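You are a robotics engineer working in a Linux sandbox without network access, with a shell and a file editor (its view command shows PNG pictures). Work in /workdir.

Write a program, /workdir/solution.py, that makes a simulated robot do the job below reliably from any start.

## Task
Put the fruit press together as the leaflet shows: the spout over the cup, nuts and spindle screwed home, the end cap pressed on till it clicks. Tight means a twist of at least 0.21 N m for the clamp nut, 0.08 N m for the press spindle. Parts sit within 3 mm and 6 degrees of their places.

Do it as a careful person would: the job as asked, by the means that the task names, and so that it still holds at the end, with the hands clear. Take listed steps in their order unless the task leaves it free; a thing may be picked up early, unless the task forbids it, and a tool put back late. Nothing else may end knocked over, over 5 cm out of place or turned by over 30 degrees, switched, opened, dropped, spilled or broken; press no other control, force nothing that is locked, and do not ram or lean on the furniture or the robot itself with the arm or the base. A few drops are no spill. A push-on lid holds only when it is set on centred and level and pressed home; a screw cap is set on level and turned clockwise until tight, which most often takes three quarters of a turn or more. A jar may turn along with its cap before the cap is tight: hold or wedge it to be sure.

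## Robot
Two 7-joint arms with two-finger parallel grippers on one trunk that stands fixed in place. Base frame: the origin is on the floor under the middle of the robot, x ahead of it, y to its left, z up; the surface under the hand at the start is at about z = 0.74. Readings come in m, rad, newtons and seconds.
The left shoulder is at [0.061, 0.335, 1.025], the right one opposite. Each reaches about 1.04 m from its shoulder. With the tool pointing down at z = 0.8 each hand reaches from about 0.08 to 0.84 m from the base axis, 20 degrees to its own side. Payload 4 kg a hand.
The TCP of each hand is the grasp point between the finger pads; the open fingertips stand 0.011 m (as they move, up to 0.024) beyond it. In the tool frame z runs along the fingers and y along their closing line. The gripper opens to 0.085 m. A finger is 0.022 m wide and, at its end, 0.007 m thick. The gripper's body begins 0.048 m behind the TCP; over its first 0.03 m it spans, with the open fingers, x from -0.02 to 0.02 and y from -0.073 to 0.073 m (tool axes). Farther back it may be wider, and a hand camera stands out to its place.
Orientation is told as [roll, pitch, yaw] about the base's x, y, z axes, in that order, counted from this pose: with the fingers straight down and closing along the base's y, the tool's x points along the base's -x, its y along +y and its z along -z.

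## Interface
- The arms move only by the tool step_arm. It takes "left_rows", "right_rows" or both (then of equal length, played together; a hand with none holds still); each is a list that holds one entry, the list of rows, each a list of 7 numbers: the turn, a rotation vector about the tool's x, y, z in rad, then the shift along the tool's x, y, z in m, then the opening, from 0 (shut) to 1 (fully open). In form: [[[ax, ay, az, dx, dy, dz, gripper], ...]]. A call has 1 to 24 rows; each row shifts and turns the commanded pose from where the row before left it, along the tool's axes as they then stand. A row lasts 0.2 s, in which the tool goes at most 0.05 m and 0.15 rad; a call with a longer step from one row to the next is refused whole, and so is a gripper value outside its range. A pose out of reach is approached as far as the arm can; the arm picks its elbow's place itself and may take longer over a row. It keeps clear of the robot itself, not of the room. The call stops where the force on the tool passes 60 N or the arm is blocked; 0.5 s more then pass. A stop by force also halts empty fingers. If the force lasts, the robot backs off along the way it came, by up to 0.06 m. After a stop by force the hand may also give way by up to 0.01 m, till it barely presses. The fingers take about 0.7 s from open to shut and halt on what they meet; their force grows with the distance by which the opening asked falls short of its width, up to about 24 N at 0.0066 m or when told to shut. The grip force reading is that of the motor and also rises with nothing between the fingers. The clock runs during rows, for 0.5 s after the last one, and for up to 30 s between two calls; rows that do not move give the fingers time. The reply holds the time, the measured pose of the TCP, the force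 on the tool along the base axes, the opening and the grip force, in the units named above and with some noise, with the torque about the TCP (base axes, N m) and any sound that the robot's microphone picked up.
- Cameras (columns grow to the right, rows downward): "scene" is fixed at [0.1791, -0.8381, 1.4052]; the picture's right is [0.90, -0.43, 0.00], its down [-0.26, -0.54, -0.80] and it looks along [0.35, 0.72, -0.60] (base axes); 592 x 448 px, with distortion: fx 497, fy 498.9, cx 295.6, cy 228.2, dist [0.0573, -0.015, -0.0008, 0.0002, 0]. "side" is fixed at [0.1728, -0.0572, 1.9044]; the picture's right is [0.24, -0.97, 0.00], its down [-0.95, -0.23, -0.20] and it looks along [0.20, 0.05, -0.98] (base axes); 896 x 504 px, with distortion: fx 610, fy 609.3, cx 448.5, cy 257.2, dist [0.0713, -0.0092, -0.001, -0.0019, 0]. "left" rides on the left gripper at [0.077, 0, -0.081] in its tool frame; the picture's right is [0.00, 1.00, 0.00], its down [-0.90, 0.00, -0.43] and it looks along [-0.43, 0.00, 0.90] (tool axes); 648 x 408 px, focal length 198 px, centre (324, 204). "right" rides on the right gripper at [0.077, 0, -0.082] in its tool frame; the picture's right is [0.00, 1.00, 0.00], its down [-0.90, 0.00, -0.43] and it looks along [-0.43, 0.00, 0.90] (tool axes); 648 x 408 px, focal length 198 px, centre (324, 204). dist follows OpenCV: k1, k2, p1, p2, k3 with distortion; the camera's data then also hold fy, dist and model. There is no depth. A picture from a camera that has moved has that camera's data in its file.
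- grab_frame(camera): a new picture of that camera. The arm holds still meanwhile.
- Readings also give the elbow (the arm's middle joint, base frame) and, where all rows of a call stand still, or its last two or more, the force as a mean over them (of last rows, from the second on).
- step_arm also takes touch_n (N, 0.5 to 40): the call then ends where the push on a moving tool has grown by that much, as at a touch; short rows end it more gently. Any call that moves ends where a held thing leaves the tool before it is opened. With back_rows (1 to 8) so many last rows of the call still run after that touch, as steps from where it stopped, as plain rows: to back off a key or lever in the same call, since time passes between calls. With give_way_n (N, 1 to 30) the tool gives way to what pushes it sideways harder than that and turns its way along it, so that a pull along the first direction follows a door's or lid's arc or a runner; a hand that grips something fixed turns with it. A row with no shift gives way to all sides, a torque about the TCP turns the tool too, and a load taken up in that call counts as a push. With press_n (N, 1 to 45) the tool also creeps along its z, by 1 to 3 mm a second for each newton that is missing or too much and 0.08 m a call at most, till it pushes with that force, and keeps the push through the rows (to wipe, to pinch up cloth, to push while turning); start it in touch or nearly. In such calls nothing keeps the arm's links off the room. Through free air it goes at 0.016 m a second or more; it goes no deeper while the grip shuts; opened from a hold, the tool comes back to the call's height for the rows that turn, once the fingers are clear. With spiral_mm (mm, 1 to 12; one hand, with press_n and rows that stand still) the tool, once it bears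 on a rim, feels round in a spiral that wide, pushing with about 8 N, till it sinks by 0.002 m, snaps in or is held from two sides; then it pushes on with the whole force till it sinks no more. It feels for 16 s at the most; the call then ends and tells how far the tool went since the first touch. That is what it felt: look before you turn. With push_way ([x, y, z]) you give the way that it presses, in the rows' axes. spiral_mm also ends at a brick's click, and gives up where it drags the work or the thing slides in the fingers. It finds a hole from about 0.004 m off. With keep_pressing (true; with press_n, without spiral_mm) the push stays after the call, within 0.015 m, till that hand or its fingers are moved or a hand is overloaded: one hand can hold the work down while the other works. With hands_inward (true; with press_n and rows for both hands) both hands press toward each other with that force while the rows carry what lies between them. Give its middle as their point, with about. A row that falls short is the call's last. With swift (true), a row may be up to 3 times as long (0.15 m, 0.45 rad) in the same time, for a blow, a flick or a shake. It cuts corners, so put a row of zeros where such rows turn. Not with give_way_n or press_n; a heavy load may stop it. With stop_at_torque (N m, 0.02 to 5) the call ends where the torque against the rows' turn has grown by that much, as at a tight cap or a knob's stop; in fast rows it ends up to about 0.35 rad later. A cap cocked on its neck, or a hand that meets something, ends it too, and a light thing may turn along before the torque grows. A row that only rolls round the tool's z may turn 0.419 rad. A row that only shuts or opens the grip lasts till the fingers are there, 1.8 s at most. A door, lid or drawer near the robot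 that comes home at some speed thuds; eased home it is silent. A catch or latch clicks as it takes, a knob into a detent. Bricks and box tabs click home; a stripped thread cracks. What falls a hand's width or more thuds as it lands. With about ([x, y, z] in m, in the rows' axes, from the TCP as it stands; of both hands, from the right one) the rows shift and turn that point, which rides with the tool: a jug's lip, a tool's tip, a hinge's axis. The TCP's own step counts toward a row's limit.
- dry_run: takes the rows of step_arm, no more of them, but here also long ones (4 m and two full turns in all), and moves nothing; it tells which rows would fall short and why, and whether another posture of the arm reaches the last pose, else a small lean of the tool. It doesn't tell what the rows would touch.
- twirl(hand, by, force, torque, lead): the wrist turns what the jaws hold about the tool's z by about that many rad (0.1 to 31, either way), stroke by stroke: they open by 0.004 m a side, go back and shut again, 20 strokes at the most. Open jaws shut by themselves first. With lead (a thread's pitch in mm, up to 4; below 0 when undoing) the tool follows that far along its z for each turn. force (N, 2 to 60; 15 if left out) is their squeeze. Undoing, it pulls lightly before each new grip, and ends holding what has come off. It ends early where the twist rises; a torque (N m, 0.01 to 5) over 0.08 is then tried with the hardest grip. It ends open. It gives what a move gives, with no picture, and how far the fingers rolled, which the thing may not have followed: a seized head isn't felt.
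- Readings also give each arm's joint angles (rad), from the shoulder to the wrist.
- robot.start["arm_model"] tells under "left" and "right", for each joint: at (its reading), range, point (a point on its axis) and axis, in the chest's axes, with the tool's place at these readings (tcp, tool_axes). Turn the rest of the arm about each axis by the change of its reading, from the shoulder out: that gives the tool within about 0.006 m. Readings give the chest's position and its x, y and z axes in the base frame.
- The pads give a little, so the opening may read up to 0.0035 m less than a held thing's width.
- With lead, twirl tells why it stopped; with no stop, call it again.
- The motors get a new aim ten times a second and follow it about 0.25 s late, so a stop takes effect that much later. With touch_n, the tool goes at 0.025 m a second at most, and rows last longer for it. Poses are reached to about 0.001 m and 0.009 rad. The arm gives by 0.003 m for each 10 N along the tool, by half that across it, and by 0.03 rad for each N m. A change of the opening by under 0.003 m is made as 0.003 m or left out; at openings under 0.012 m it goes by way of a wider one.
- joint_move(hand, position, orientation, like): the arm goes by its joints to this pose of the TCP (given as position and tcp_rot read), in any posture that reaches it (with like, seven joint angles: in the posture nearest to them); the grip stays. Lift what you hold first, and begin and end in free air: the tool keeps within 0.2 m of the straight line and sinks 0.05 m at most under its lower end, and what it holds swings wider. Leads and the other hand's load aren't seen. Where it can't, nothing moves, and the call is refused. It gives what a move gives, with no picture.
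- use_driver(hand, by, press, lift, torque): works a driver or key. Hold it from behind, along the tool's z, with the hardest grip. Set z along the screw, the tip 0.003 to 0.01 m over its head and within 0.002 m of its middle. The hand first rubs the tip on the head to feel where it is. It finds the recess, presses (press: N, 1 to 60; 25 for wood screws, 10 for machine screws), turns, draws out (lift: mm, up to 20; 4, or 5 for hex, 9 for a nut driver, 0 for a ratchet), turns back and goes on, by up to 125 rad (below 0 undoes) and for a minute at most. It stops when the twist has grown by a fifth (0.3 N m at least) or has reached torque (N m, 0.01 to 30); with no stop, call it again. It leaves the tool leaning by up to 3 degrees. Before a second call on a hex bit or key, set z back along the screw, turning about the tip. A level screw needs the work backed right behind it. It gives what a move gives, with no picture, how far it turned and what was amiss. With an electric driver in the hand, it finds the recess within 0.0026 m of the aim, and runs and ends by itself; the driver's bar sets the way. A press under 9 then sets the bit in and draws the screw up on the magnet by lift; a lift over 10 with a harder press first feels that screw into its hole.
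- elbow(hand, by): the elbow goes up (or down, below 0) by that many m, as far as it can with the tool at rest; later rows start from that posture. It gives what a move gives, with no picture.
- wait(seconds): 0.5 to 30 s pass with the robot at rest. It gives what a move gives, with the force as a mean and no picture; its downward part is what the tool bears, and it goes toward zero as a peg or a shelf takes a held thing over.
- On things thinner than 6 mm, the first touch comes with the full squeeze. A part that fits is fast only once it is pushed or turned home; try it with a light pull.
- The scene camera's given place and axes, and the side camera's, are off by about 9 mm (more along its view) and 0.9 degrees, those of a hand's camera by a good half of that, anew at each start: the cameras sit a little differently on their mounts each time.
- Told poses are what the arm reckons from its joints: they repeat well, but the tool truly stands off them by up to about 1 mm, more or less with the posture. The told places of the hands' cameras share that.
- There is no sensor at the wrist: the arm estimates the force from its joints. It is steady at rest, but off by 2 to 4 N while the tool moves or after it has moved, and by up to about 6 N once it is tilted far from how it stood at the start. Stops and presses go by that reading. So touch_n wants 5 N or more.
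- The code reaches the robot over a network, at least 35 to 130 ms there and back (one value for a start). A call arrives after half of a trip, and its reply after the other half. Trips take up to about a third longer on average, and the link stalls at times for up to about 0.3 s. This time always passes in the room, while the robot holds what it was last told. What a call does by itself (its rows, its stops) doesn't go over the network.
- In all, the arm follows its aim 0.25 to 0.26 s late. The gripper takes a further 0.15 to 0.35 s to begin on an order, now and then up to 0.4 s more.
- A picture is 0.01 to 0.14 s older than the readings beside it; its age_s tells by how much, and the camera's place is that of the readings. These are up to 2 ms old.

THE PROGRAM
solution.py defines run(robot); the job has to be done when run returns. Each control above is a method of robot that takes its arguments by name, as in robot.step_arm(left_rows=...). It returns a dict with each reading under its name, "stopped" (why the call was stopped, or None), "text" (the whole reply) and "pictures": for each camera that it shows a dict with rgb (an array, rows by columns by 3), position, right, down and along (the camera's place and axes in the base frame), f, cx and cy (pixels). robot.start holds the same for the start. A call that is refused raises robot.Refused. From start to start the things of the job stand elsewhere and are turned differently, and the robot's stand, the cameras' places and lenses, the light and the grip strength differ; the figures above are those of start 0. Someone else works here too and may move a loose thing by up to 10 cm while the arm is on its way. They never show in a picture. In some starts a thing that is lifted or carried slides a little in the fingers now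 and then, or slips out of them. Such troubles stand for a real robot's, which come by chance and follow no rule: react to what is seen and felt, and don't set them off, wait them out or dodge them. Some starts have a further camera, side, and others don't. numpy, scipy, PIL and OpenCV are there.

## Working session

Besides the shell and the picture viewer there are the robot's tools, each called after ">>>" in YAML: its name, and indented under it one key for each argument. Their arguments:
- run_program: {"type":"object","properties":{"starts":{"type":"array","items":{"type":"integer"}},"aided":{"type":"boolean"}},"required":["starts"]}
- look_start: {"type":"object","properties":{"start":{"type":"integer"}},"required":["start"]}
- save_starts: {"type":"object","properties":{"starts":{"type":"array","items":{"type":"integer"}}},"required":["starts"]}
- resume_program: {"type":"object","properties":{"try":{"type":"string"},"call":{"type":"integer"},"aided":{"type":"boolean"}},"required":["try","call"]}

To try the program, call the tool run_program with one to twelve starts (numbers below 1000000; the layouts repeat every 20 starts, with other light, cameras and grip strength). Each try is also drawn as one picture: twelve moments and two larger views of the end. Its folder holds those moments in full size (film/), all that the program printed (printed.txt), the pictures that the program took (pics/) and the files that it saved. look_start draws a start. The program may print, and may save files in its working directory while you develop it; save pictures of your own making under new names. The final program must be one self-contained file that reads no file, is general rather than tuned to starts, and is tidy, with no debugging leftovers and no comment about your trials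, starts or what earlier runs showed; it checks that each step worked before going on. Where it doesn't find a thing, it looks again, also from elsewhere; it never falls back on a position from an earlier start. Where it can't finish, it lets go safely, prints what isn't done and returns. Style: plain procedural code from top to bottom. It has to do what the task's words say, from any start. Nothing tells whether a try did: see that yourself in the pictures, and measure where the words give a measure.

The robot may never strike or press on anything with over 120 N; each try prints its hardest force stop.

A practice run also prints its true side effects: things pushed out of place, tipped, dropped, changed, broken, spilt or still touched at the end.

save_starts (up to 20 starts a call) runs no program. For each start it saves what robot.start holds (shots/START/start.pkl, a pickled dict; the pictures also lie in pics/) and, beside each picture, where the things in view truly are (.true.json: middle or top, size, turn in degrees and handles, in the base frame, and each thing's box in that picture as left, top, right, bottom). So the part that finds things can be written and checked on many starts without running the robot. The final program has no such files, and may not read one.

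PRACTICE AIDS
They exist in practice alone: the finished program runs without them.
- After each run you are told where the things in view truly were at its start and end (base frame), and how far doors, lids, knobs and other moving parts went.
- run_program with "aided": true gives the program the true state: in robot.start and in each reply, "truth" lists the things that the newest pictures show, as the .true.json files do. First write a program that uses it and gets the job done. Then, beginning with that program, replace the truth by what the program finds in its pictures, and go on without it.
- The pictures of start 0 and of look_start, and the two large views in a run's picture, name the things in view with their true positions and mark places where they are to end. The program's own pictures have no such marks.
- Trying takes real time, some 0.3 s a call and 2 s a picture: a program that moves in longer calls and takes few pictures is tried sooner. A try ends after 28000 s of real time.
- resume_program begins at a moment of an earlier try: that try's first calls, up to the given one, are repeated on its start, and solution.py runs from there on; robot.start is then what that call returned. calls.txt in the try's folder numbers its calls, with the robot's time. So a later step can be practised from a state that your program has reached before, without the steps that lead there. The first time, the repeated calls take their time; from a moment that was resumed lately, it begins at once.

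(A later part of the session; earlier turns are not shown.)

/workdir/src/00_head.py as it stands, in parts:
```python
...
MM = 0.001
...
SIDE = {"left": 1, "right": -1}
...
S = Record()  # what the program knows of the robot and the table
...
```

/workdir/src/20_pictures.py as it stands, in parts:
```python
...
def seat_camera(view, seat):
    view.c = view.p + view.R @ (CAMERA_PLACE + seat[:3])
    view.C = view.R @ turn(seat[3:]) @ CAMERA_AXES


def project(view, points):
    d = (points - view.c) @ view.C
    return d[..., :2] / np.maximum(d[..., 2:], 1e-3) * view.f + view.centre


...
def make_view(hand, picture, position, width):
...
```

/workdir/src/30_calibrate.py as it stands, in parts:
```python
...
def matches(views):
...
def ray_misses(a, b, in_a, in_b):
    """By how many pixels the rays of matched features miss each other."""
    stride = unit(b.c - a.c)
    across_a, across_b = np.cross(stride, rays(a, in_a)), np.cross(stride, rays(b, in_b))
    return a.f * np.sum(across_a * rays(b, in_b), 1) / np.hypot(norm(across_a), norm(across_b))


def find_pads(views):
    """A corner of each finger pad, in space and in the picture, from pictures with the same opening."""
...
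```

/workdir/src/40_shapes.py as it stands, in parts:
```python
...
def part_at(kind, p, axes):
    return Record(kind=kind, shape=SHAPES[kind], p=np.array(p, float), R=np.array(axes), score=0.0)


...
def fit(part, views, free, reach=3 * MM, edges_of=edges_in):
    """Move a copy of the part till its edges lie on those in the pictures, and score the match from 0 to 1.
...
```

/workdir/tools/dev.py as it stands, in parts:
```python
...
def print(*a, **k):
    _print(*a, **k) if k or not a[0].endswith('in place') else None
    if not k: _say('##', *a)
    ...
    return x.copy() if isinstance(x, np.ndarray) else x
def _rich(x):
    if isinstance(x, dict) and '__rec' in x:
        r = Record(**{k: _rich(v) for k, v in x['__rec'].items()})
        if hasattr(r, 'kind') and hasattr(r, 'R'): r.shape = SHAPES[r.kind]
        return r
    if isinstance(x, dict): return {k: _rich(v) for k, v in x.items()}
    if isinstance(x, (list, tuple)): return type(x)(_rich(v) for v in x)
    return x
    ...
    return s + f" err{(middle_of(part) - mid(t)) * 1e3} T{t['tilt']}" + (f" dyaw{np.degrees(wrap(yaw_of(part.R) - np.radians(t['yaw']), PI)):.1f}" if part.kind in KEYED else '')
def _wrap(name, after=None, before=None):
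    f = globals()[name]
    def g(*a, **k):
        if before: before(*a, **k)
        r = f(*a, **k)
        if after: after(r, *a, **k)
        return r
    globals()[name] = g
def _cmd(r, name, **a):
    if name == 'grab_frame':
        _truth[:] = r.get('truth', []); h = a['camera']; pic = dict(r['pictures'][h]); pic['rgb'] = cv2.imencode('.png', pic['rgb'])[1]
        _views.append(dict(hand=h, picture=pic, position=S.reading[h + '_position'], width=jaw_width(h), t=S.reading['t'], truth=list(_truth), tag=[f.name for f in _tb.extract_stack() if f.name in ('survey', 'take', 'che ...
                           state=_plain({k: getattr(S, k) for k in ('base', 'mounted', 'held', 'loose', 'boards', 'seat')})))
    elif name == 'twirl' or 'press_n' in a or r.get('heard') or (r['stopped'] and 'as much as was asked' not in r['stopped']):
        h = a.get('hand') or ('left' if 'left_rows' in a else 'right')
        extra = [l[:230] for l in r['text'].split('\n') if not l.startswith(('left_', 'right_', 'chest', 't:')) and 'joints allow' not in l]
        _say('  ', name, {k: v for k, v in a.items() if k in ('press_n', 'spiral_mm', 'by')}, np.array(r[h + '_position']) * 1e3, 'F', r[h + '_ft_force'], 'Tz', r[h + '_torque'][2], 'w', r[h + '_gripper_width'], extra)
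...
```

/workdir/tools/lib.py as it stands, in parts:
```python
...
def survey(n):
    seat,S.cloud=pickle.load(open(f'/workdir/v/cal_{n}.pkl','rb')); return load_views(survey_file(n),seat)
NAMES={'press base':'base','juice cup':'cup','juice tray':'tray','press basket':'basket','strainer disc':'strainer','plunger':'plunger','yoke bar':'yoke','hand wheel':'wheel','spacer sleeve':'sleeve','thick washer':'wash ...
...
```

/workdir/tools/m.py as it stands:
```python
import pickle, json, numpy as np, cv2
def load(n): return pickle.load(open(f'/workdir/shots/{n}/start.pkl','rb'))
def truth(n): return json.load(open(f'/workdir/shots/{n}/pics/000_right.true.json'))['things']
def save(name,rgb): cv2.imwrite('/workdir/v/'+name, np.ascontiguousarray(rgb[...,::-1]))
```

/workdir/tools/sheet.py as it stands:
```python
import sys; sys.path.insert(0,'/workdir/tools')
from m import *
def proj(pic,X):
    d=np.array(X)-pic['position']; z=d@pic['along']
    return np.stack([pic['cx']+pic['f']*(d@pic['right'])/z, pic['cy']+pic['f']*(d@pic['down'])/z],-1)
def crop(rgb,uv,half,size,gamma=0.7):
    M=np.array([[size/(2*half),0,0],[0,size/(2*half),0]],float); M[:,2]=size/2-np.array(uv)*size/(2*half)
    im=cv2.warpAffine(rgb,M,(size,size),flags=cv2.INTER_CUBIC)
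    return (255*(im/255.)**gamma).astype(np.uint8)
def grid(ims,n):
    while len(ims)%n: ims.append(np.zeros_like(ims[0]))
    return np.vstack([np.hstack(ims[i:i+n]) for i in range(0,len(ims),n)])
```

```bash
cd /workdir; head -90 runs/015_start1/log.txt | cut -c1-220; awk '{print $4}' runs/015_start1/calls.txt | sort | uniq -c
```

```text
[97|21] == attempt cup t=96.90 real 148
[97|21] plan cup@[ 485.9 -440.8  750. ] tilt 0 s0.55 err[0.9 1.2 0. ] T0 right seat c0.0 lean0/0 yaw-195/-137 st0,0,0,0 o21
[136|23]   track cup@[ 485.3 -441.2  750. ] tilt 0 s0.55 err[0.3 0.8 0. ] T0 last 0.62
[136|23] plan cup@[ 485.3 -441.2  750. ] tilt 0 s0.55 err[0.3 0.8 0. ] T0 right seat c0.0 lean0/0 yaw-195/-137 st0,0,0,0 o21
[139|24]   track cup@[ 485.3 -441.3  750. ] tilt 0 s0.55 err[0.3 0.7 0. ] T0 last 0.54
[142|24]   feel left 0.1 xy [-0.4 -0.5] F [0.5, 0.4, -0.6] 
[143|25]   track cup@[ 485.3 -441.7  750. ] tilt 0 s0.55 err[0.3 0.3 0. ] T0 last 0.47
[148|26]   held True cup@[ 485.3 -442.   765.1] tilt 0 s0.00 err[0.2 0.1 0.1] T0 off [0.1 0.2 0.1] w50.4
[153|27]   held True cup@[480.1 -88.4 772. ] tilt 0 s0.00 err[-0.   0.6  0. ] T0 off [ 0.7 -0.3  0.3] w50.4
[153|27]   press base@[483.9   3.8 739.7] tilt 0 s0.58 err[-0.2  0.8  0.2] T0 dyaw0.2
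[158|27]   feel left 4.9 xy [ 0.5 -0.1] F [0.1, 0.9, 0.3] stop
[166|29]   press base@[483.8   3.8 739.6] tilt 0 s0.63 err[-0.2  0.8  0.1] T0 dyaw0.2
[166|29]   seat True cup@[481.4 -89.9 755. ] tilt 1 s0.00 err[0.2 0.3 0. ] T0 miss [ 0.4 -0.8  0.4]
[166|29] ## cup: in place
[166|29] == attempt tray t=166.20 real 220
[166|29] plan tray@[581.3 311.9 750. ] tilt 0 s0.46 err[-1.3 -0.1  0. ] T0 dyaw0.5 left seat c0.2 lean0/0 yaw253/178 st0,0,0,0 o21
[190|31]   track tray@[582.4 311.4 750. ] tilt 0 s0.46 err[-0.3 -0.7  0. ] T0 dyaw0.3 last 0.48
[190|31] plan tray@[582.4 311.4 750. ] tilt 0 s0.46 err[-0.3 -0.7  0. ] T0 dyaw0.3 left seat c0.0 lean0/0 yaw208/133 st0,0,0,0 o21
[197|32]   track tray@[582.4 311.4 750. ] tilt 0 s0.46 err[-0.2 -0.7  0. ] T0 dyaw-0.8 last 0.44
[200|32]   feel left -0.0 xy [-0.3 -0.1] F [-1.6, -1.8, 1.9] 
[201|33]   track tray@[582.6 311.5 750. ] tilt 0 s0.46 err[-3.  -0.6  2. ] T13 dyaw-1.3 last 0.33
[206|34]   held True tray@[583.8 307.3 764.2] tilt 0 s0.00 err[ 1.4 -3.8  2.2] T2 dyaw0.3 off [0.6 4.7 0.1] w3.6
[213|35]   held True tray@[485.    7.3 809.3] tilt 3 s0.00 err[-0.8 -0.   0.3] T2 dyaw1.5 off [-1.   1.4  3.1] w3.6
[213|35]   press base@[483.6   3.8 737.8] tilt 0 s0.66 err[-0.4  0.8 -1.7] T0 dyaw0.0
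[217|35] ## tray: the left arm fell short of its goal (out of reach)
[220|35] ## tray: the left arm fell short of its goal (out of reach)
[223|36]   held True tray@[481.7   3.5 954.3] tilt 2 s0.00 err[-0.5 -0.2 -0.7] T3 dyaw1.2 off [-1.1  1.5  3.1] w3.6
[228|37]   held True tray@[481.4 269.3 770.4] tilt 0 s0.00 err[-0.9  0.1 -0.6] T1 dyaw1.0 off [-1.1  1.6  3.1] w3.6
[234|37]   feel left 5.5 xy [ 0.9 -1.2] F [-0.2, -2.5, -0.2] stop
[238|37] == attempt tray t=237.80 real 324
[238|37] plan tray@[481.  268.7 750. ] tilt 0 s0.00 err[ -1.2  -0.5 -21. ] T1 dyaw1.0 left seat c0.1 lean0/0 yaw210/178 st0,0,0,0 o21
[245|39]   track tray@[481.9 268.8 750. ] tilt 0 s0.00 err[-1.3 -0.5  0. ] T0 dyaw1.7 last 0.52
[245|39] plan tray@[481.9 268.8 750. ] tilt 0 s0.00 err[-1.3 -0.5  0. ] T0 dyaw1.7 left seat c0.1 lean0/0 yaw211/178 st0,0,0,0 o21
[250|40]   track tray@[481.9 268.9 750. ] tilt 0 s0.00 err[-1.3 -0.3  0. ] T0 dyaw1.6 last 0.49
[254|40]   feel left -0.0 xy [0.4 0.3] F [-0.8, -1.5, 1.6] 
[254|41]   track tray@[481.8 269.1 750. ] tilt 0 s0.00 err[-1.4 -0.1  0. ] T0 dyaw1.5 last 0.43
[259|42]   held True tray@[482.1 268.2 813.7] tilt 1 s0.00 err[-0.7 -2.  -2.3] T1 dyaw0.1 off [-0.6  0.2  3.2] w2.4
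[263|43]   held True tray@[483.2   5.  807.5] tilt 0 s0.00 err[-1.6 -0.  -2.5] T1 dyaw0.4 off [-0.5 -0.2  3.2] w2.4
[263|43]   press base@[483.3   1.  737.2] tilt 0 s0.63 err[-0.7 -2.  -2.3] T0 dyaw0.9
[266|44]   held True tray@[483.1   0.8 807. ] tilt 0 s0.00 err[-1.2 -0.3 -2. ] T1 dyaw0.3 off [-0.6 -0.3  3.2] w2.4
[266|44]   press base@[483.5   1.4 737.2] tilt 0 s0.61 err[-0.5 -1.6 -2.3] T0 dyaw0.6
[274|44]   feel left 7.7 xy [0.2 0.2] F [-0.9, -0.7, -0.3] stop
[282|46]   press base@[483.3   3.3 737.4] tilt 0 s0.56 err[-0.7  0.3 -2.1] T0 dyaw-0.1
[282|46]   seat True tray@[483.1   2.6 785.9] tilt 1 s0.00 err[-1.1  0.6 -2.1] T0 dyaw1.0 miss [-0.2 -0.7  0.5]
[282|46] ## tray: in place
[282|46] == attempt basket t=282.50 real 395
[282|46] plan basket@[556.1 153.2 750. ] tilt 0 s0.55 err[-0.9  0.2  0.5] T0 left seat c0.0 lean0/0 yaw150/133 st0,0,0,0 o21
[290|48]   track basket@[556.5 153.1 750. ] tilt 0 s0.55 err[-0.5  0.1  0.5] T0 last 0.56
[290|48] plan basket@[556.5 153.1 750. ] tilt 0 s0.55 err[-0.5  0.1  0.5] T0 left seat c0.0 lean0/0 yaw150/133 st0,0,0,0 o21
[295|49]   track basket@[556.3 153.  750. ] tilt 0 s0.55 err[-0.7 -0.   0.5] T0 last 0.56
[298|49]   feel left -0.3 xy [-0.2 -1.1] F [-0.5, -2.0, 2.9] 
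[299|50]   track basket@[556.1 152.6 750. ] tilt 0 s0.55 err[-0.9 -0.4  0.5] T0 last 0.53
[304|51]   held True basket@[555.7 150.6 764.5] tilt 0 s0.00 err[-0.5 -0.5  0. ] T0 off [-0.3  1.6  0.4] w4.4
[307|52]   held True basket@[482.6   2.4 827.8] tilt 0 s0.00 err[-0.6 -0.6  0.3] T0 off [-0.2  1.7  0.6] w4.4
[307|52]   press base@[483.8   3.7 736.9] tilt 0 s0.61 err[-0.3  0.7 -2.6] T0 dyaw0.0
[316|52]   feel left 6.7 xy [ 0.1 -0.2] F [0.4, -1.4, 1.9] stop
[325|54]   press base@[483.4   3.4 737.1] tilt 0 s0.55 err[-0.6  0.5 -2.4] T0 dyaw0.1
[325|54]   seat True basket@[483.9   5.2 798.3] tilt 0 s0.00 err[-1.   0.  -1.2] T0 miss [0.5 1.8 1.2]
[325|54] ## basket: in place
[325|54] == attempt strainer t=325.10 real 459
[325|54] plan strainer@[325.9 136.4 750. ] tilt 0 s0.62 err[-0.1  0.4  0. ] T0 left seat c0.0 lean0/0 yaw150/133 st0,0,0,0 o21
[337|56]   track strainer@[325.2 136.4 750. ] tilt 0 s0.62 err[-0.8  0.4  0. ] T0 last 0.48
[337|56] plan strainer@[325.2 136.4 750. ] tilt 0 s0.62 err[-0.8  0.4  0. ] T0 left seat c0.0 lean0/0 yaw150/133 st0,0,0,0 o21
[340|57]   track strainer@[325.3 136.6 750. ] tilt 0 s0.62 err[-0.7  0.6  0. ] T0 last 0.45
[344|57]   feel left 0.1 xy [ 0.1 -0.2] F [-0.3, -1.0, 1.3] 
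[344|58]   track strainer@[324.9 137.4 747.9] tilt 1 s0.62 err[-1.3  1.3 -2.1] T0 last 0.45
[349|59]   held True strainer@[325.2 137.3 763.5] tilt 0 s0.00 err[-0.8  1.2 -1.5] T0 off [-0.9 -0.3  1.1] w13.6
[353|60]   held True strainer@[484.3   4.7 866.1] tilt 0 s0.00 err[-0.8  0.7 -1.9] T0 off [-1.1 -0.5  1.2] w13.6
[353|60]   press base@[483.7   4.3 737.9] tilt 0 s0.47 err[-0.3  1.3 -1.6] T0 dyaw-0.1
[364|60]   feel left 5.0 xy [0. 0.] F [0.5, -2.1, 1.1] stop
[372|62]   press base@[483.4   3.5 737.5] tilt 0 s0.57 err[-0.7  0.5 -2. ] T0 dyaw-0.0
[372|62]   seat False strainer@[485.2   4.  849.9] tilt 3 s0.00 err[ 0.5 -1.5 49.9] T0 miss [ 1.3 -1.3 52.4]
[372|62] == attempt strainer t=372.50 real 544
[372|62] plan strainer@[485.2   4.  849.9] tilt 3 s0.00 err[ 0.5 -1.5 49.9] T0 left seat c0.0 lean3/0 yaw144/133 st0,0,0,0 o21
[388|66]   track strainer@[484.9   3.5 851.1] tilt 0 s0.00 err[-0.1 -1.5 51.1] T0 last 0.32
[388|66] plan strainer@[484.9   3.5 851.1] tilt 0 s0.00 err[-0.1 -1.5 51.1] T0 left seat c0.0 lean0/0 yaw148/133 st0,0,0,0 o21
[396|67]   track strainer@[485.2   3.7 851.2] tilt 0 s0.00 err[ 0.2 -1.3 51.2] T0 last 0.35
[400|67]   feel left -0.0 xy [0.1 0.6] F [0.2, -2.4, 1.7] 
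[400|68]   track strainer@[486.3   3.  854.9] tilt 0 s0.00 err[ 1.3 -2.  54.9] T0 last 0.32
[404|68] ## strainer: the fingers did not shut on the strainer as they should
[407|68] == attempt strainer t=406.80 real 600
[407|68] plan strainer@[486.3   3.  854.9] tilt 0 s0.00 err[ 1.3 -2.  54.9] T0 left seat c0.1 lean0/0 yaw118/208 st0,0,0,0 o21
[419|70]   track strainer@[484.2   2.8 853.7] tilt 0 s0.00 err[-0.8 -2.2 53.7] T0 last 0.40
[419|70] plan strainer@[484.2   2.8 853.7] tilt 0 s0.00 err[-0.8 -2.2 53.7] T0 left seat c0.1 lean0/0 yaw118/208 st0,0,0,0 o21
[430|71]   track strainer@[485.1   2.9 853.3] tilt 0 s0.00 err[ 0.1 -2.1 53.3] T0 last 0.44
[433|71]   feel left -0.6 xy [0.5 0.7] F [-1.0, -1.5, 2.6] 
[434|72]   track strainer@[485.4   2.8 852.5] tilt 0 s0.00 err[ 0.4 -2.2 52.5] T0 last 0.35
[438|72] ## strainer: the fingers did not shut on the strainer as they should
[440|72] == attempt strainer t=440.00 real 660
[440|72] plan strainer@[485.4   2.8 852.5] tilt 0 s0.00 err[ 0.4 -2.2 52.5] T0 left seat c0.3 lean0/0 yaw179/58 st0,0,0,0 o21
   2181 dry_run
    111 grab_frame
      6 joint_move
    269 step_arm
```

```bash
cd /workdir; awk '$4=="dry_run"{n++; next} {if(n>6) printf "%s:%d ",$2,n; n=0}' runs/015_start1/calls.txt; echo; awk '$2>205 && $2<224' runs/015_start1/calls.txt | tr '\n' ';'; echo; grep -n "== attempt" runs/015_start1/log.txt | tail -9 | cut -c1-80
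cat >> tools/lib.py <<'E'
_d=open('/workdir/tools/dev.py').read(); exec(_d[_d.index('def _rich'):_d.index('def _vs')])
_NAMES=NAMES; exec(_d[_d.index('def _vs'):_d.index('def _wrap')])
class Run:
    def __init__(s,name): s.L=pickle.load(open(f'/workdir/runs/{name}/views.pkl','rb')); S.table=0.74; s.seat=s.L[-1]['state']['seat']
    def __getitem__(s,i):
        global _truth
        d=s.L[i]; vars(S).update(_rich(d['state'])); S.seat=s.seat; pic=dict(d['picture']); pic['rgb']=cv2.imdecode(pic['rgb'],1); _truth=d['truth']
        v=make_view(d['hand'],pic,d['position'],d['width']); v.n=i; v.tag=d['tag']; v.truth=d['truth']; return v
def sheet(run,ids,half=130,size=330,at=(324,230),cols=4):
    R=Run(run); ims=[]
    for i in ids:
        v=R[i]; im=crop(v.rgb,at,half,size); cv2.putText(im,f"{i} {''.join(v.tag)}",(4,14),0,0.45,(255,255,0),1); ims.append(im)
    save('a.png',grid(ims,min(cols,len(ims))))
E
python -c "
exec(open('/workdir/tools/lib.py').read())
sheet('015_start1',[32,33,35,40,41,46,54,62],150,340,(324,200))"
```

```text
132.2:7 139.2:7 176.5:26 196.9:15 242.7:14 250.4:14 288.2:18 295.0:10 334.4:37 340.5:8 381.2:36 396.3:37 416.8:41 429.6:41 451.7:43 465.0:43 486.6:44 504.5:80 529.8:43 544.6:43 573.6:84 591.3:43 618.4:43 637.2:45 695.5:244 723.4:46 765.7:75 813.1:223 850.1:92 895.3:226 952.8:226 1002.7:226 
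161 205.6 s step_arm;162 205.8 s grab_frame;163 211.2 s step_arm;164 212.2 s step_arm;165 213.4 s step_arm;166 213.5 s grab_frame;167 214.7 s step_arm;168 215.7 s step_arm;169 216.7 s step_arm;170 218.1 s step_arm;171 219.5 s step_arm;172 220.9 s step_arm;173 222.9 s step_arm;174 223.0 s grab_frame;175 223.3 s dry_run;
89:[440|72] == attempt strainer t=440.00 real 660
97:[476|76] == attempt strainer t=475.50 real 723
105:[515|80] == attempt strainer t=515.10 real 805
113:[555|84] == attempt strainer t=555.40 real 882
121:[602|88] == attempt strainer t=601.80 real 968
129:[648|92] == attempt strainer t=648.00 real 1043
137:[736|98] == attempt strainer t=736.50 real 1256
145:[824|102] == attempt strainer t=823.60 real 1462
153:[905|106] == attempt strainer t=905.40 real 1668
```

View /workdir/v/a.png

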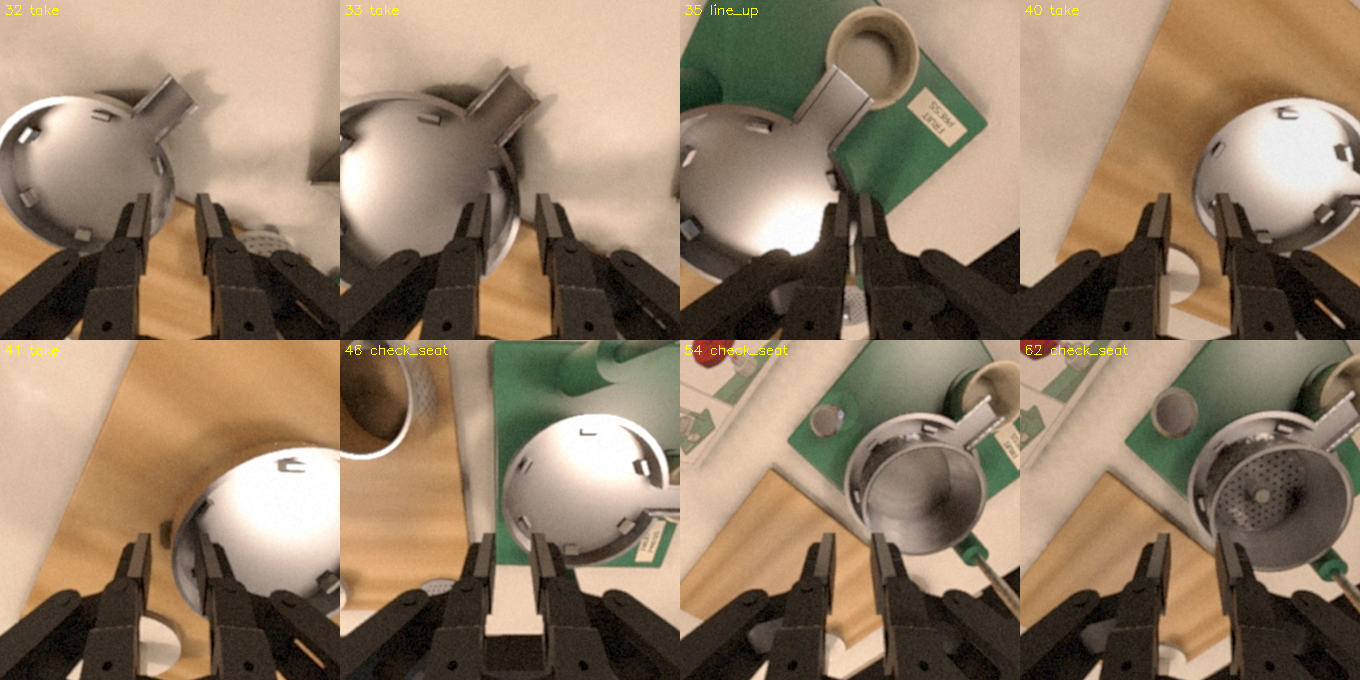

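```bash
cd /workdir; export OMP_NUM_THREADS=1 OPENBLAS_NUM_THREADS=1
cat > /tmp/q.py <<'E'
exec(open('/workdir/tools/lib.py').read())
np.set_printoptions(precision=1)
def recal(hand,views,depth,pairs):
    def misses(seat, corners, pixels):
        for view in views: seat_camera(view, seat)
        near = np.tile((project(views[0], corners) - pixels).ravel() / 2, 100)
        return np.concatenate([ray_misses(*pair) for pair in pairs] + [near, seat * 20, np.tile((seat[2]-depth)*300,400)])
    seat=S.seat[hand].copy(); seat[2]=depth
    S.seat[hand]=least_squares(misses, seat, args=find_pads(views), loss="cauchy", f_scale=0.4, x_scale=MM).x
    for v in views: seat_camera(v,S.seat[hand])
for n in map(int,sys.argv[1:]):
    V=survey(n); F=[part_at(*f[:3]) for f in pickle.load(open(f'v/found{n}.pkl','rb'))[0]]; S.boards=F[-2:]; s=f'{n}'
    for h in SIDE:
        W=[v for v in V if v.hand==h]; board=max(S.boards,key=lambda b:b.p[1]*SIDE[h]); pairs=matches(W)
        def dz(): return np.array([fit(fit(p,W,[1,1,1,0,0,.3]),W,[1,1,1,0,0,.3],1.5*MM).p[2]-0.74 for p in (F[0],board)])
        def pad():
            c,p=find_pads(W); return (project(W[0],c)-p).ravel()
        d=dz(); s+=f' | {h[0]} seat{S.seat[h][:3]*1e3} dz{d*1e3} pad{pad()}'; old=S.seat[h].copy()
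        recal(h,W,S.seat[h][2]+d[0],pairs); s+=f' -> d{(S.seat[h]-old)[[0,1,2,4]]*1e3} dz{dz()*1e3} pad{pad()}\n'
    print(s,end='',flush=True)
E
(timeout 550 python /tmp/q.py 0 1 2 3 4 5 > /tmp/o1 2>&1 & timeout 550 python /tmp/q.py 10 11 12 16 18 19 > /tmp/o2 2>&1; wait); cat /tmp/o1 /tmp/o2
```

```text
0 | l seat[-7.5 -1.6  5.4] dz[-0.6 -2.5] pad[ 0.   0.1 -0.1  0. ] -> d[ 0.2 -0.  -0.3 -0.1] dz[-0.5 -2.2] pad[-0.2 -0.1  0.2 -0.2]
 | r seat[ 2.2  0.5 -3.5] dz[-1.7 -2. ] pad[-0.1 -0.3  0.1 -0.2] -> d[ 1.4 -0.6 -1.2 -2.8] dz[-0.4 -0.6] pad[-0.3 -0.2  1.6 -0.1]
1 | l seat[-6.4 -1.9  1. ] dz[-1.5 -2.6] pad[ 0.   0.1  0.1 -0.4] -> d[ 0.8 -0.3 -0.9 -1.3] dz[-1.  -1.7] pad[-0.5 -0.7  1.2 -0.4]
 | r seat[-1.6  6.1  3. ] dz[-0.6 -1.5] pad[-0.1 -0.2 -0.2  0.4] -> d[ 0.2 -0.1 -0.3 -0.4] dz[-0.2 -1.1] pad[-0.2 -0.5  0.1  0.1]
2 | l seat[0.6 0.9 0.7] dz[-1.  -1.2] pad[-1.4 -3.8 -0.2  0. ] -> d[ 0.7  0.2 -0.7 -1.7] dz[-0.3 -0.4] pad[-2.2 -3.9  0.2 -0.6]
 | r seat[-2.2 -2.4 -5. ] dz[-1.  -2.3] pad[-1.6 -3.6 -0.1  0.1] -> d[ 0.5  0.2 -0.7 -1. ] dz[-0.6 -1.7] pad[-2.3 -3.7  0.2 -0.1]
3 | l seat[1.2 4.  1.4] dz[-0.7 -2. ] pad[ 0.  -0.6 -0.1 -0.2] -> d[ 0.5 -0.  -0.3 -0.8] dz[-0.5 -1.8] pad[-0.3 -0.3  0.2 -0.1]
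 | r seat[1.8 0.  1. ] dz[-0.8 -2. ] pad[ 0.1 -0.2  1.4 -3.6] -> d[ 0.4  0.2 -0.3 -0.5] dz[-0.6 -1.8] pad[-0.2  0.   1.4 -3.3]
4 | l seat[-6.2  4.3  9.1] dz[-1.5 -2.7] pad[-0.1  0.4  0.1 -0.2] -> d[ 0.7 -0.4 -1.  -1.7] dz[-0.7 -1.6] pad[-0.4 -0.9  1.7 -0.6]
 | r seat[-0.8 -0.6 13.1] dz[-0.8 -1.7] pad[ 0.1 -0.2  0.  -0.1] -> d[ 0.3  0.  -0.3 -0.5] dz[-0.7 -1.4] pad[-2.2 -4.8  2.1 -4.9]
5 | l seat[-6.8  2.9  1.6] dz[-1.4 -1.6] pad[ 0.1 -0.1  1.7 -3.6] -> d[ 1.  -0.4 -1.  -1.8] dz[-0.5 -0.5] pad[-0.1 -0.1  1.3 -0.2]
 | r seat[-3.   2.6 -2.8] dz[-0.8 -2.1] pad[-0.1 -0.6 -0.1  0.7] -> d[ 0.  -0.  -0.5  0.2] dz[-0.4 -1.7] pad[-0.2 -0.9  2.1 -3.9]
10 | l seat[-0.7  2.6  2.9] dz[-0.2 -1.2] pad[ 0.1  0.1  1.3 -3.2] -> d[-0.3  0.6  0.3  0.8] dz[-0.3 -1.4] pad[-2.  -3.9  0.4 -3.2]
 | r seat[0.3 1.6 3.9] dz[-1.9 -2.4] pad[-0.1 -0.1  0.2 -0.1] -> d[ 1.5 -0.8 -1.5 -3.3] dz[-0.4 -0.8] pad[-0.2 -0.8  2.6 -0.3]
11 | l seat[ 8.3  3.3 -5.2] dz[-0.8 -2.2] pad[-0.1 -0.7  0.1 -0.4] -> d[ 0.9 -0.1 -0.3 -2.3] dz[-0.6 -1.8] pad[-0.5 -0.2  0.5 -0.1]
 | r seat[ 0.9 -3.2 -2.4] dz[-1.5 -2.7] pad[-0.1 -0.4 -0.2  0.3] -> d[ 0.9 -0.1 -0.9 -2.6] dz[-0.7 -1.4] pad[-1.1 -0.7  0.4 -0.8]
12 | l seat[ 3.  -2.1  2.7] dz[-0.7 -2. ] pad[ 0.1 -0.3  0.  -1.1] -> d[ 0.9  0.1 -0.2 -2.4] dz[-0.5 -1.5] pad[-0.2  0.   0.4 -0.7]
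 | r seat[-1.6  1.  10.7] dz[-2.2 -2.8] pad[-0.2 -0.2  0.  -0.1] -> d[ 2.2  1.6 -1.8 -5.6] dz[-1.  -0.8] pad[-3.9 -0.2  0.2 -0.8]
16 | l seat[ 1.5  2.5 -5.1] dz[-0.8 -2.8] pad[-0.1 -0.2  0.   0.6] -> d[ 0.2 -0.  -0.5 -0.5] dz[-0.4 -2.4] pad[-0.4 -0.5  0.2  0.1]
 | r seat[ 0.8 -2.4 -1.6] dz[-2.  -2.8] pad[ 0.1 -0.1 -0.1  0.6] -> d[ 1.2  0.5 -1.5 -3. ] dz[-0.9 -1.2] pad[-1.9 -0.7  0.3 -1.2]
18 | l seat[-4.   8.3 -4.8] dz[-1.1 -3.1] pad[-0.1 -0.8  0.1 -0.1] -> d[ 0.7 -0.  -0.5 -1.6] dz[-0.9 -2.6] pad[-0.6 -0.4  0.4 -0.1]
 | r seat[ 5.4  3.2 -8.9] dz[-0.6 -1.2] pad[ 0.  -0.5 -0.2  0.1] -> d[ 0.5 -0.1 -0.3 -1. ] dz[-0.3 -0.7] pad[-0.3 -0.3  0.2  0. ]
19 | l seat[-6.2 -1.   2.8] dz[-2.8 -1.7] pad[-0.1  0.   0.1 -1.1] -> d[ 2.1  1.4 -2.3 -4.4] dz[-0.6  1.1] pad[-4.  -0.4  0.1 -1.4]
 | r seat[ 2.5 -1.   1.9] dz[-0.2 -1.1] pad[-1.5 -3.7 -0.1  0.1] -> d[-0.3 -0.6  0.3  0.5] dz[-0.2 -1.3] pad[-0.6 -3.7  0.3  0.1]
```

```bash
cd /workdir && wc -l src/*.py tools/* && cat src/00_head.py src/10_arm.py src/20_pictures.py
```

```text
  113 src/00_head.py
   89 src/10_arm.py
  103 src/20_pictures.py
   79 src/30_calibrate.py
  223 src/40_shapes.py
  261 src/50_search.py
  266 src/60_plan.py
  147 src/70_look.py
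  158 src/80_handle.py
  157 src/90_main.py
    5 tools/b.sh
   62 tools/ba.py
   74 tools/dev.py
    6 tools/ed.py
   65 tools/exp.py
   49 tools/explore_lib.py
   18 tools/fk.py
   31 tools/geo.py
   52 tools/lib.py
    4 tools/m.py
   12 tools/sheet.py
    8 tools/show.py
 1982 total
"""Put the fruit press together as the leaflet shows.

Both hand cameras are calibrated from a survey of the table. Every part is found by fitting a
small edge model to several pictures, is looked at again just before it is taken, is checked in
the hand, is set down by touch and is checked in its place before the next step begins.
Lengths are in metres, except in the part models, which are written in millimetres.
"""
import itertools

import cv2
import numpy as np
from scipy.optimize import least_squares
from scipy.spatial import cKDTree
from scipy.spatial.transform import Rotation

PI = np.pi
MM = 0.001
UP = np.array([0.0, 0.0, 1.0])
SIDE = {"left": 1, "right": -1}
TOOL_DOWN = np.diag([-1.0, 1.0, -1.0])
SHOULDER = {hand: np.array([0.06, side * 0.333, 1.025]) for hand, side in SIDE.items()}
WRIST_TO_TCP, LEAST_REACH, MOST_REACH = 0.309, 0.26, 0.717
BOARD_THICKNESS, BOARD_SIDE = 0.010, 0.28
LEAFLET_HEIGHT = 0.31

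# The hand camera as it is meant to sit on the tool; its true seat is found in calibrate().
CAMERA_PLACE = np.array([0.077, 0.0, -0.082])
CAMERA_AXES = np.array([[0, -0.90245, -0.4308], [1, 0, 0], [0, -0.4308, 0.90245]])

PLAN_SIZE, PLAN_FOCUS = 660, 260  # pixels of a picture redrawn as seen from straight above

TABLE_PATCH = np.array([(0.12, -0.72), (0.84, 0.76)])  # the part of the room that a survey covers
CELL, LAYER, LAYERS = 1.5 * MM, 2.5 * MM, 34  # the grid on which the table is searched


class Record:
    """A plain bundle of named values."""

    def __init__(self, **values):
        self.__dict__.update(values)


class Trouble(Exception):
    """A step did not work out; the caller may look again and retry."""


S = Record()  # what the program knows of the robot and the table


# ---------------------------------------------------------------- geometry

def turn(vector):
    return Rotation.from_rotvec(vector).as_matrix()


def spin(angle):
    return turn([0, 0, angle])


def norm(v):
    return np.linalg.norm(v, axis=-1)


def unit(v):
    return v / (norm(v)[..., None] + 1e-12)


def wrap(angle, period=2 * PI):
    return (angle + period / 2) % period - period / 2


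def heading(angle):
    angle = np.asarray(angle, float)
    return np.stack([np.cos(angle), np.sin(angle), 0 * angle], -1)


def lean_of(axis):
    """The level rotation vector that tips the vertical onto this axis."""
    hinge = np.cross(UP, axis)
    if norm(hinge) < 1e-9:
        return np.array([0.0 if axis[2] > 0 else PI, 0.0, 0.0])
    return unit(hinge) * np.arctan2(norm(hinge), axis[2])


def yaw_of(axes):
    """The turn about the vertical that is left once the lean of the z axis is taken out."""
    level = turn(-lean_of(axes[:, 2])) @ axes
    return np.arctan2(level[1, 0], level[0, 0])


def pose(p, yaw, lean=(0, 0, 0)):
    """A tool pose. The yaw is not wrapped, so it also tells how far the wrist is wound."""
    lean = np.array(lean, float)
    return Record(p=np.array(p, float), yaw=float(yaw), lean=lean, R=turn(lean) @ spin(yaw) @ TOOL_DOWN)


def pose_from(p, axes, near_yaw):
    upright = axes @ TOOL_DOWN
    return pose(p, near_yaw + wrap(yaw_of(upright) - near_yaw), lean_of(upright[:, 2]))


def shifted(at, by):
    return pose(at.p + by, at.yaw, at.lean)


def at_height(at, height):
    return pose([*at.p[:2], height], at.yaw, at.lean)


def between(a, b, share):
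    return pose(a.p + share * (b.p - a.p), a.yaw + share * (b.yaw - a.yaw), a.lean + share * (b.lean - a.lean))


# ---------------------------------------------------------------- moving the arms

def command(name, **arguments):
    reply = getattr(S.robot, name)(**arguments)
    if "left_position" in reply:
        S.reading = reply
    return reply


def measured(hand):
    axes = Rotation.from_euler("xyz", S.reading[hand + "_tcp_rot"]).as_matrix() @ TOOL_DOWN
    wound = SIDE[hand] * (2.4 - S.reading[hand + "_joint angles"][6])
    return pose_from(S.reading[hand + "_position"], axes, wound)


def jaw_width(hand):
    return S.reading[hand + "_gripper_width"]


def tip_reach(width):
    """How far the fingertips stand beyond the TCP at this opening."""
    return np.sqrt(0.05715 ** 2 - (width / 2 - 0.0049) ** 2) - 0.0325


def row(hand, a, b):
    rotation = Rotation.from_matrix(a.R.T @ b.R).as_rotvec()
    return [float(x) for x in (*rotation, *(a.R.T @ (b.p - a.p)), S.jaw[hand] / 0.085)]


def play(hand, poses, **options):
    """Send one row for each pose. Returns the last reply."""
    for first in range(0, len(poses), 24):
        chunk = [S.aim[hand]] + poses[first:first + 24]
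        rows = [row(hand, a, b) for a, b in zip(chunk, chunk[1:])]
        reply = command("step_arm", **{hand + "_rows": [rows]}, **options)
        now, goal = measured(hand), chunk[-1]
        astray = norm(now.p - goal.p) > 0.008 or norm(now.R - goal.R).max() > 0.04
        S.aim[hand] = now if reply["stopped"] or astray or "press_n" in options else goal
        if reply["stopped"] or astray:
            break
    return reply


def line(a, b, step):
    angle = abs(b.yaw - a.yaw) + norm(b.lean - a.lean)
    count = int(max(1, np.ceil(norm(b.p - a.p) / step), np.ceil(angle / 0.14)))
    return [between(a, b, (i + 1) / count) for i in range(count)]


def go(hand, *goals, step=0.045, within=0.0016):
    """Move through free air by way of these poses and come to rest at the last."""
    for attempt in range(3):
        corners = [S.aim[hand], *(goals[-1:] if attempt else goals)]
        poses = [q for a, b in zip(corners, corners[1:]) for q in line(a, b, step)]
        reply = play(hand, poses + poses[-1:])
        now = measured(hand)
        miss = max(norm(now.p - goals[-1].p), 0.06 * norm(now.R - goals[-1].R).max() - 0.0005)
        if reply["stopped"] or miss > (0.006 if attempt else 0.04):
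            raise Trouble(f"the {hand} arm fell short of its goal ({reply['stopped'] or 'out of reach'})")
        if miss < within:
            return
        S.aim[hand] = now


def feel_down(hand, goal, step):
    """Go down to this pose, but stop at a touch. Returns how far above it the hand is."""
    for attempt in range(3):
        before = measured(hand).p[2]
        reply = play(hand, line(S.aim[hand], goal, step), touch_n=6)
        height = measured(hand).p[2]
        if not reply["stopped"] or height < goal.p[2] + 0.005 or (attempt and height > before - 0.002):
            break
        go(hand, shifted(S.aim[hand], 0.001 * UP), within=0.004)
    return height - goal.p[2]


def in_reach(hand, *goals):
    """Whether the arm can go by way of these poses from where it is."""
    corners = [S.aim[hand], *goals]
    poses = corners[:1] + [between(a, b, (i + 1) / 6) for a, b in zip(corners, corners[1:]) for i in range(6)]
    rows = [row(hand, a, b) for a, b in zip(poses, poses[1:])]
    return "every row is in reach" in S.robot.dry_run(**{hand + "_rows": [rows]})["text"].lower()


def set_jaw(hand, width):
    S.jaw[hand] = float(np.clip(width, 0, 0.085))
    return play(hand, [S.aim[hand]] * 3)




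# ---------------------------------------------------------------- pictures

def hand_boxes(width):
    """The hand as boxes in the tool frame: least and greatest x, y and z. The first two are the pads."""
    inner, tip = width / 2 / MM, tip_reach(width) / MM
    half = [(-11, inner, tip - 37, 11, inner + 7.5, tip),
            (-11, inner, tip - 37, 11, inner + 13, tip - 6),
            (-11, inner, tip - 37, 11, inner + 17, tip - 11),
            (-14, inner, tip - 55, 14, inner + 22, tip - 17),
            (-19, inner, tip - 70, 19, inner + 30, tip - 42),
            (-20, 0, -110, 20, 64 + inner / 4, tip - 62)]
    boxes = [b for x0, y0, z0, x1, y1, z1 in half for b in ((x0, y0, z0, x1, y1, z1), (x0, -y1, z0, x1, -y0, z1))]
    boxes += [(-20, -45, -110, 20, 45, -46), (-40, -45, -160, 40, 45, -76), (30, -26, -130, 104, 26, -60),
              (-49, -30, -370, 49, 30, -140), (-30, -49, -370, 30, 49, -140)]
    return np.array(boxes).reshape(-1, 2, 3) * MM


def corners_of(boxes):
    return np.where(np.indices((2, 2, 2)).reshape(3, 8).T, boxes[..., 1:, :], boxes[..., :1, :])


def seat_camera(view, seat):
    view.c = view.p + view.R @ (CAMERA_PLACE + seat[:3])
    view.C = view.R @ turn(seat[3:]) @ CAMERA_AXES


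def project(view, points):
    d = (points - view.c) @ view.C
    return d[..., :2] / np.maximum(d[..., 2:], 1e-3) * view.f + view.centre


def rays(view, pixels):
    flat = (pixels - view.centre) / view.f
    return unit(np.concatenate([flat, np.ones_like(flat[..., :1])], -1) @ view.C.T)


def sample(image, pixels):
    """The image between its pixels; pixels is a 2-D array of (column, row) pairs."""
    return cv2.remap(image, pixels.astype(np.float32), None, cv2.INTER_LINEAR)


def edge_field(tone, valid, blur=0.7):
    """Edges of light and of hue as doubled-angle vectors, up to 1 long on the crest of a clear edge."""
    light = tone.mean(2, keepdims=True)
    total = 0
    for image, width in ((tone, blur), ((tone - light) / (light + 0.3), 1.3 * blur)):
        soft = cv2.GaussianBlur(image, (0, 0), width)
        gx, gy = cv2.Scharr(soft, -1, 1, 0) / 32, cv2.Scharr(soft, -1, 0, 1) / 32
        field = np.dstack([np.sum(gx * gx - gy * gy, 2), np.sum(2 * gx * gy, 2)])
        power = np.hypot(field[..., 0], field[..., 1])
        grain = 6 * np.percentile(power[valid], 35) + 3e-5
        total = total + field / (cv2.dilate(power, np.ones((3, 3))) + grain)[..., None]
    return total / np.maximum(1.3, np.hypot(total[..., :1], total[..., 1:]))


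def make_view(hand, picture, position, width):
    axes = np.stack([picture["right"], picture["down"], picture["along"]], 1) @ CAMERA_AXES.T
    view = Record(hand=hand, rgb=picture["rgb"], p=np.array(position), R=Rotation.from_matrix(axes).as_matrix(),
                  f=picture["f"], centre=np.array([picture["cx"], picture["cy"]]) - 0.5, width=width, blockers=[])
    seat_camera(view, S.seat[hand])
    view.clear = np.zeros(view.rgb.shape[:2], np.uint8)
    view.clear[3:-3, 3:-3] = 1
    for box in hand_boxes(width)[:13]:
        outline = project(view, view.p + corners_of(box) @ view.R.T).round().astype(np.int32)
        cv2.fillConvexPoly(view.clear, cv2.convexHull(outline), 0)
    view.clear = cv2.erode(view.clear, np.ones((5, 5)))
    view.tone = np.sqrt(view.rgb / np.percentile(view.rgb[view.clear > 0], 80, axis=0)).astype(np.float32)
    view.edges = edge_field(view.tone, view.clear > 0)
    return view


def snap(hand):
    picture = command("grab_frame", camera=hand)["pictures"][hand]
    return make_view(hand, picture, S.reading[hand + "_position"], jaw_width(hand))


def shown(view, points):
    """Which of these points lie in the picture and not behind the hand."""
    u, v = np.moveaxis(project(view, points).round().clip(0, [647, 407]).astype(int), -1, 0)
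    return (view.clear[v, u] > 0) & ((points - view.c) @ view.C[:, 2] > 0.02)


def doubled(direction):
    x, y = direction[..., 0], direction[..., 1]
    return np.stack([x * x - y * y, 2 * x * y], -1)


def picture_normals(view, points, along):
    """Where these edge points show in the picture, and the direction across each edge there."""
    at = project(view, points)
    return at, unit(project(view, points + 0.0001 * along) - at) @ np.array([[0, 1], [-1, 0]])


def path_points(path, spacing):
    """Points spread along a chain of straight lines, and the direction of the line at each."""
    points, along = [], []
    for a, b in zip(path, path[1:]):
        count = int(np.ceil(norm(b - a) / spacing))
        points += [a + (b - a) * (i + 0.5) / count for i in range(count)]
        along += [unit(b - a)] * count
    return np.array(points), np.array(along)
```

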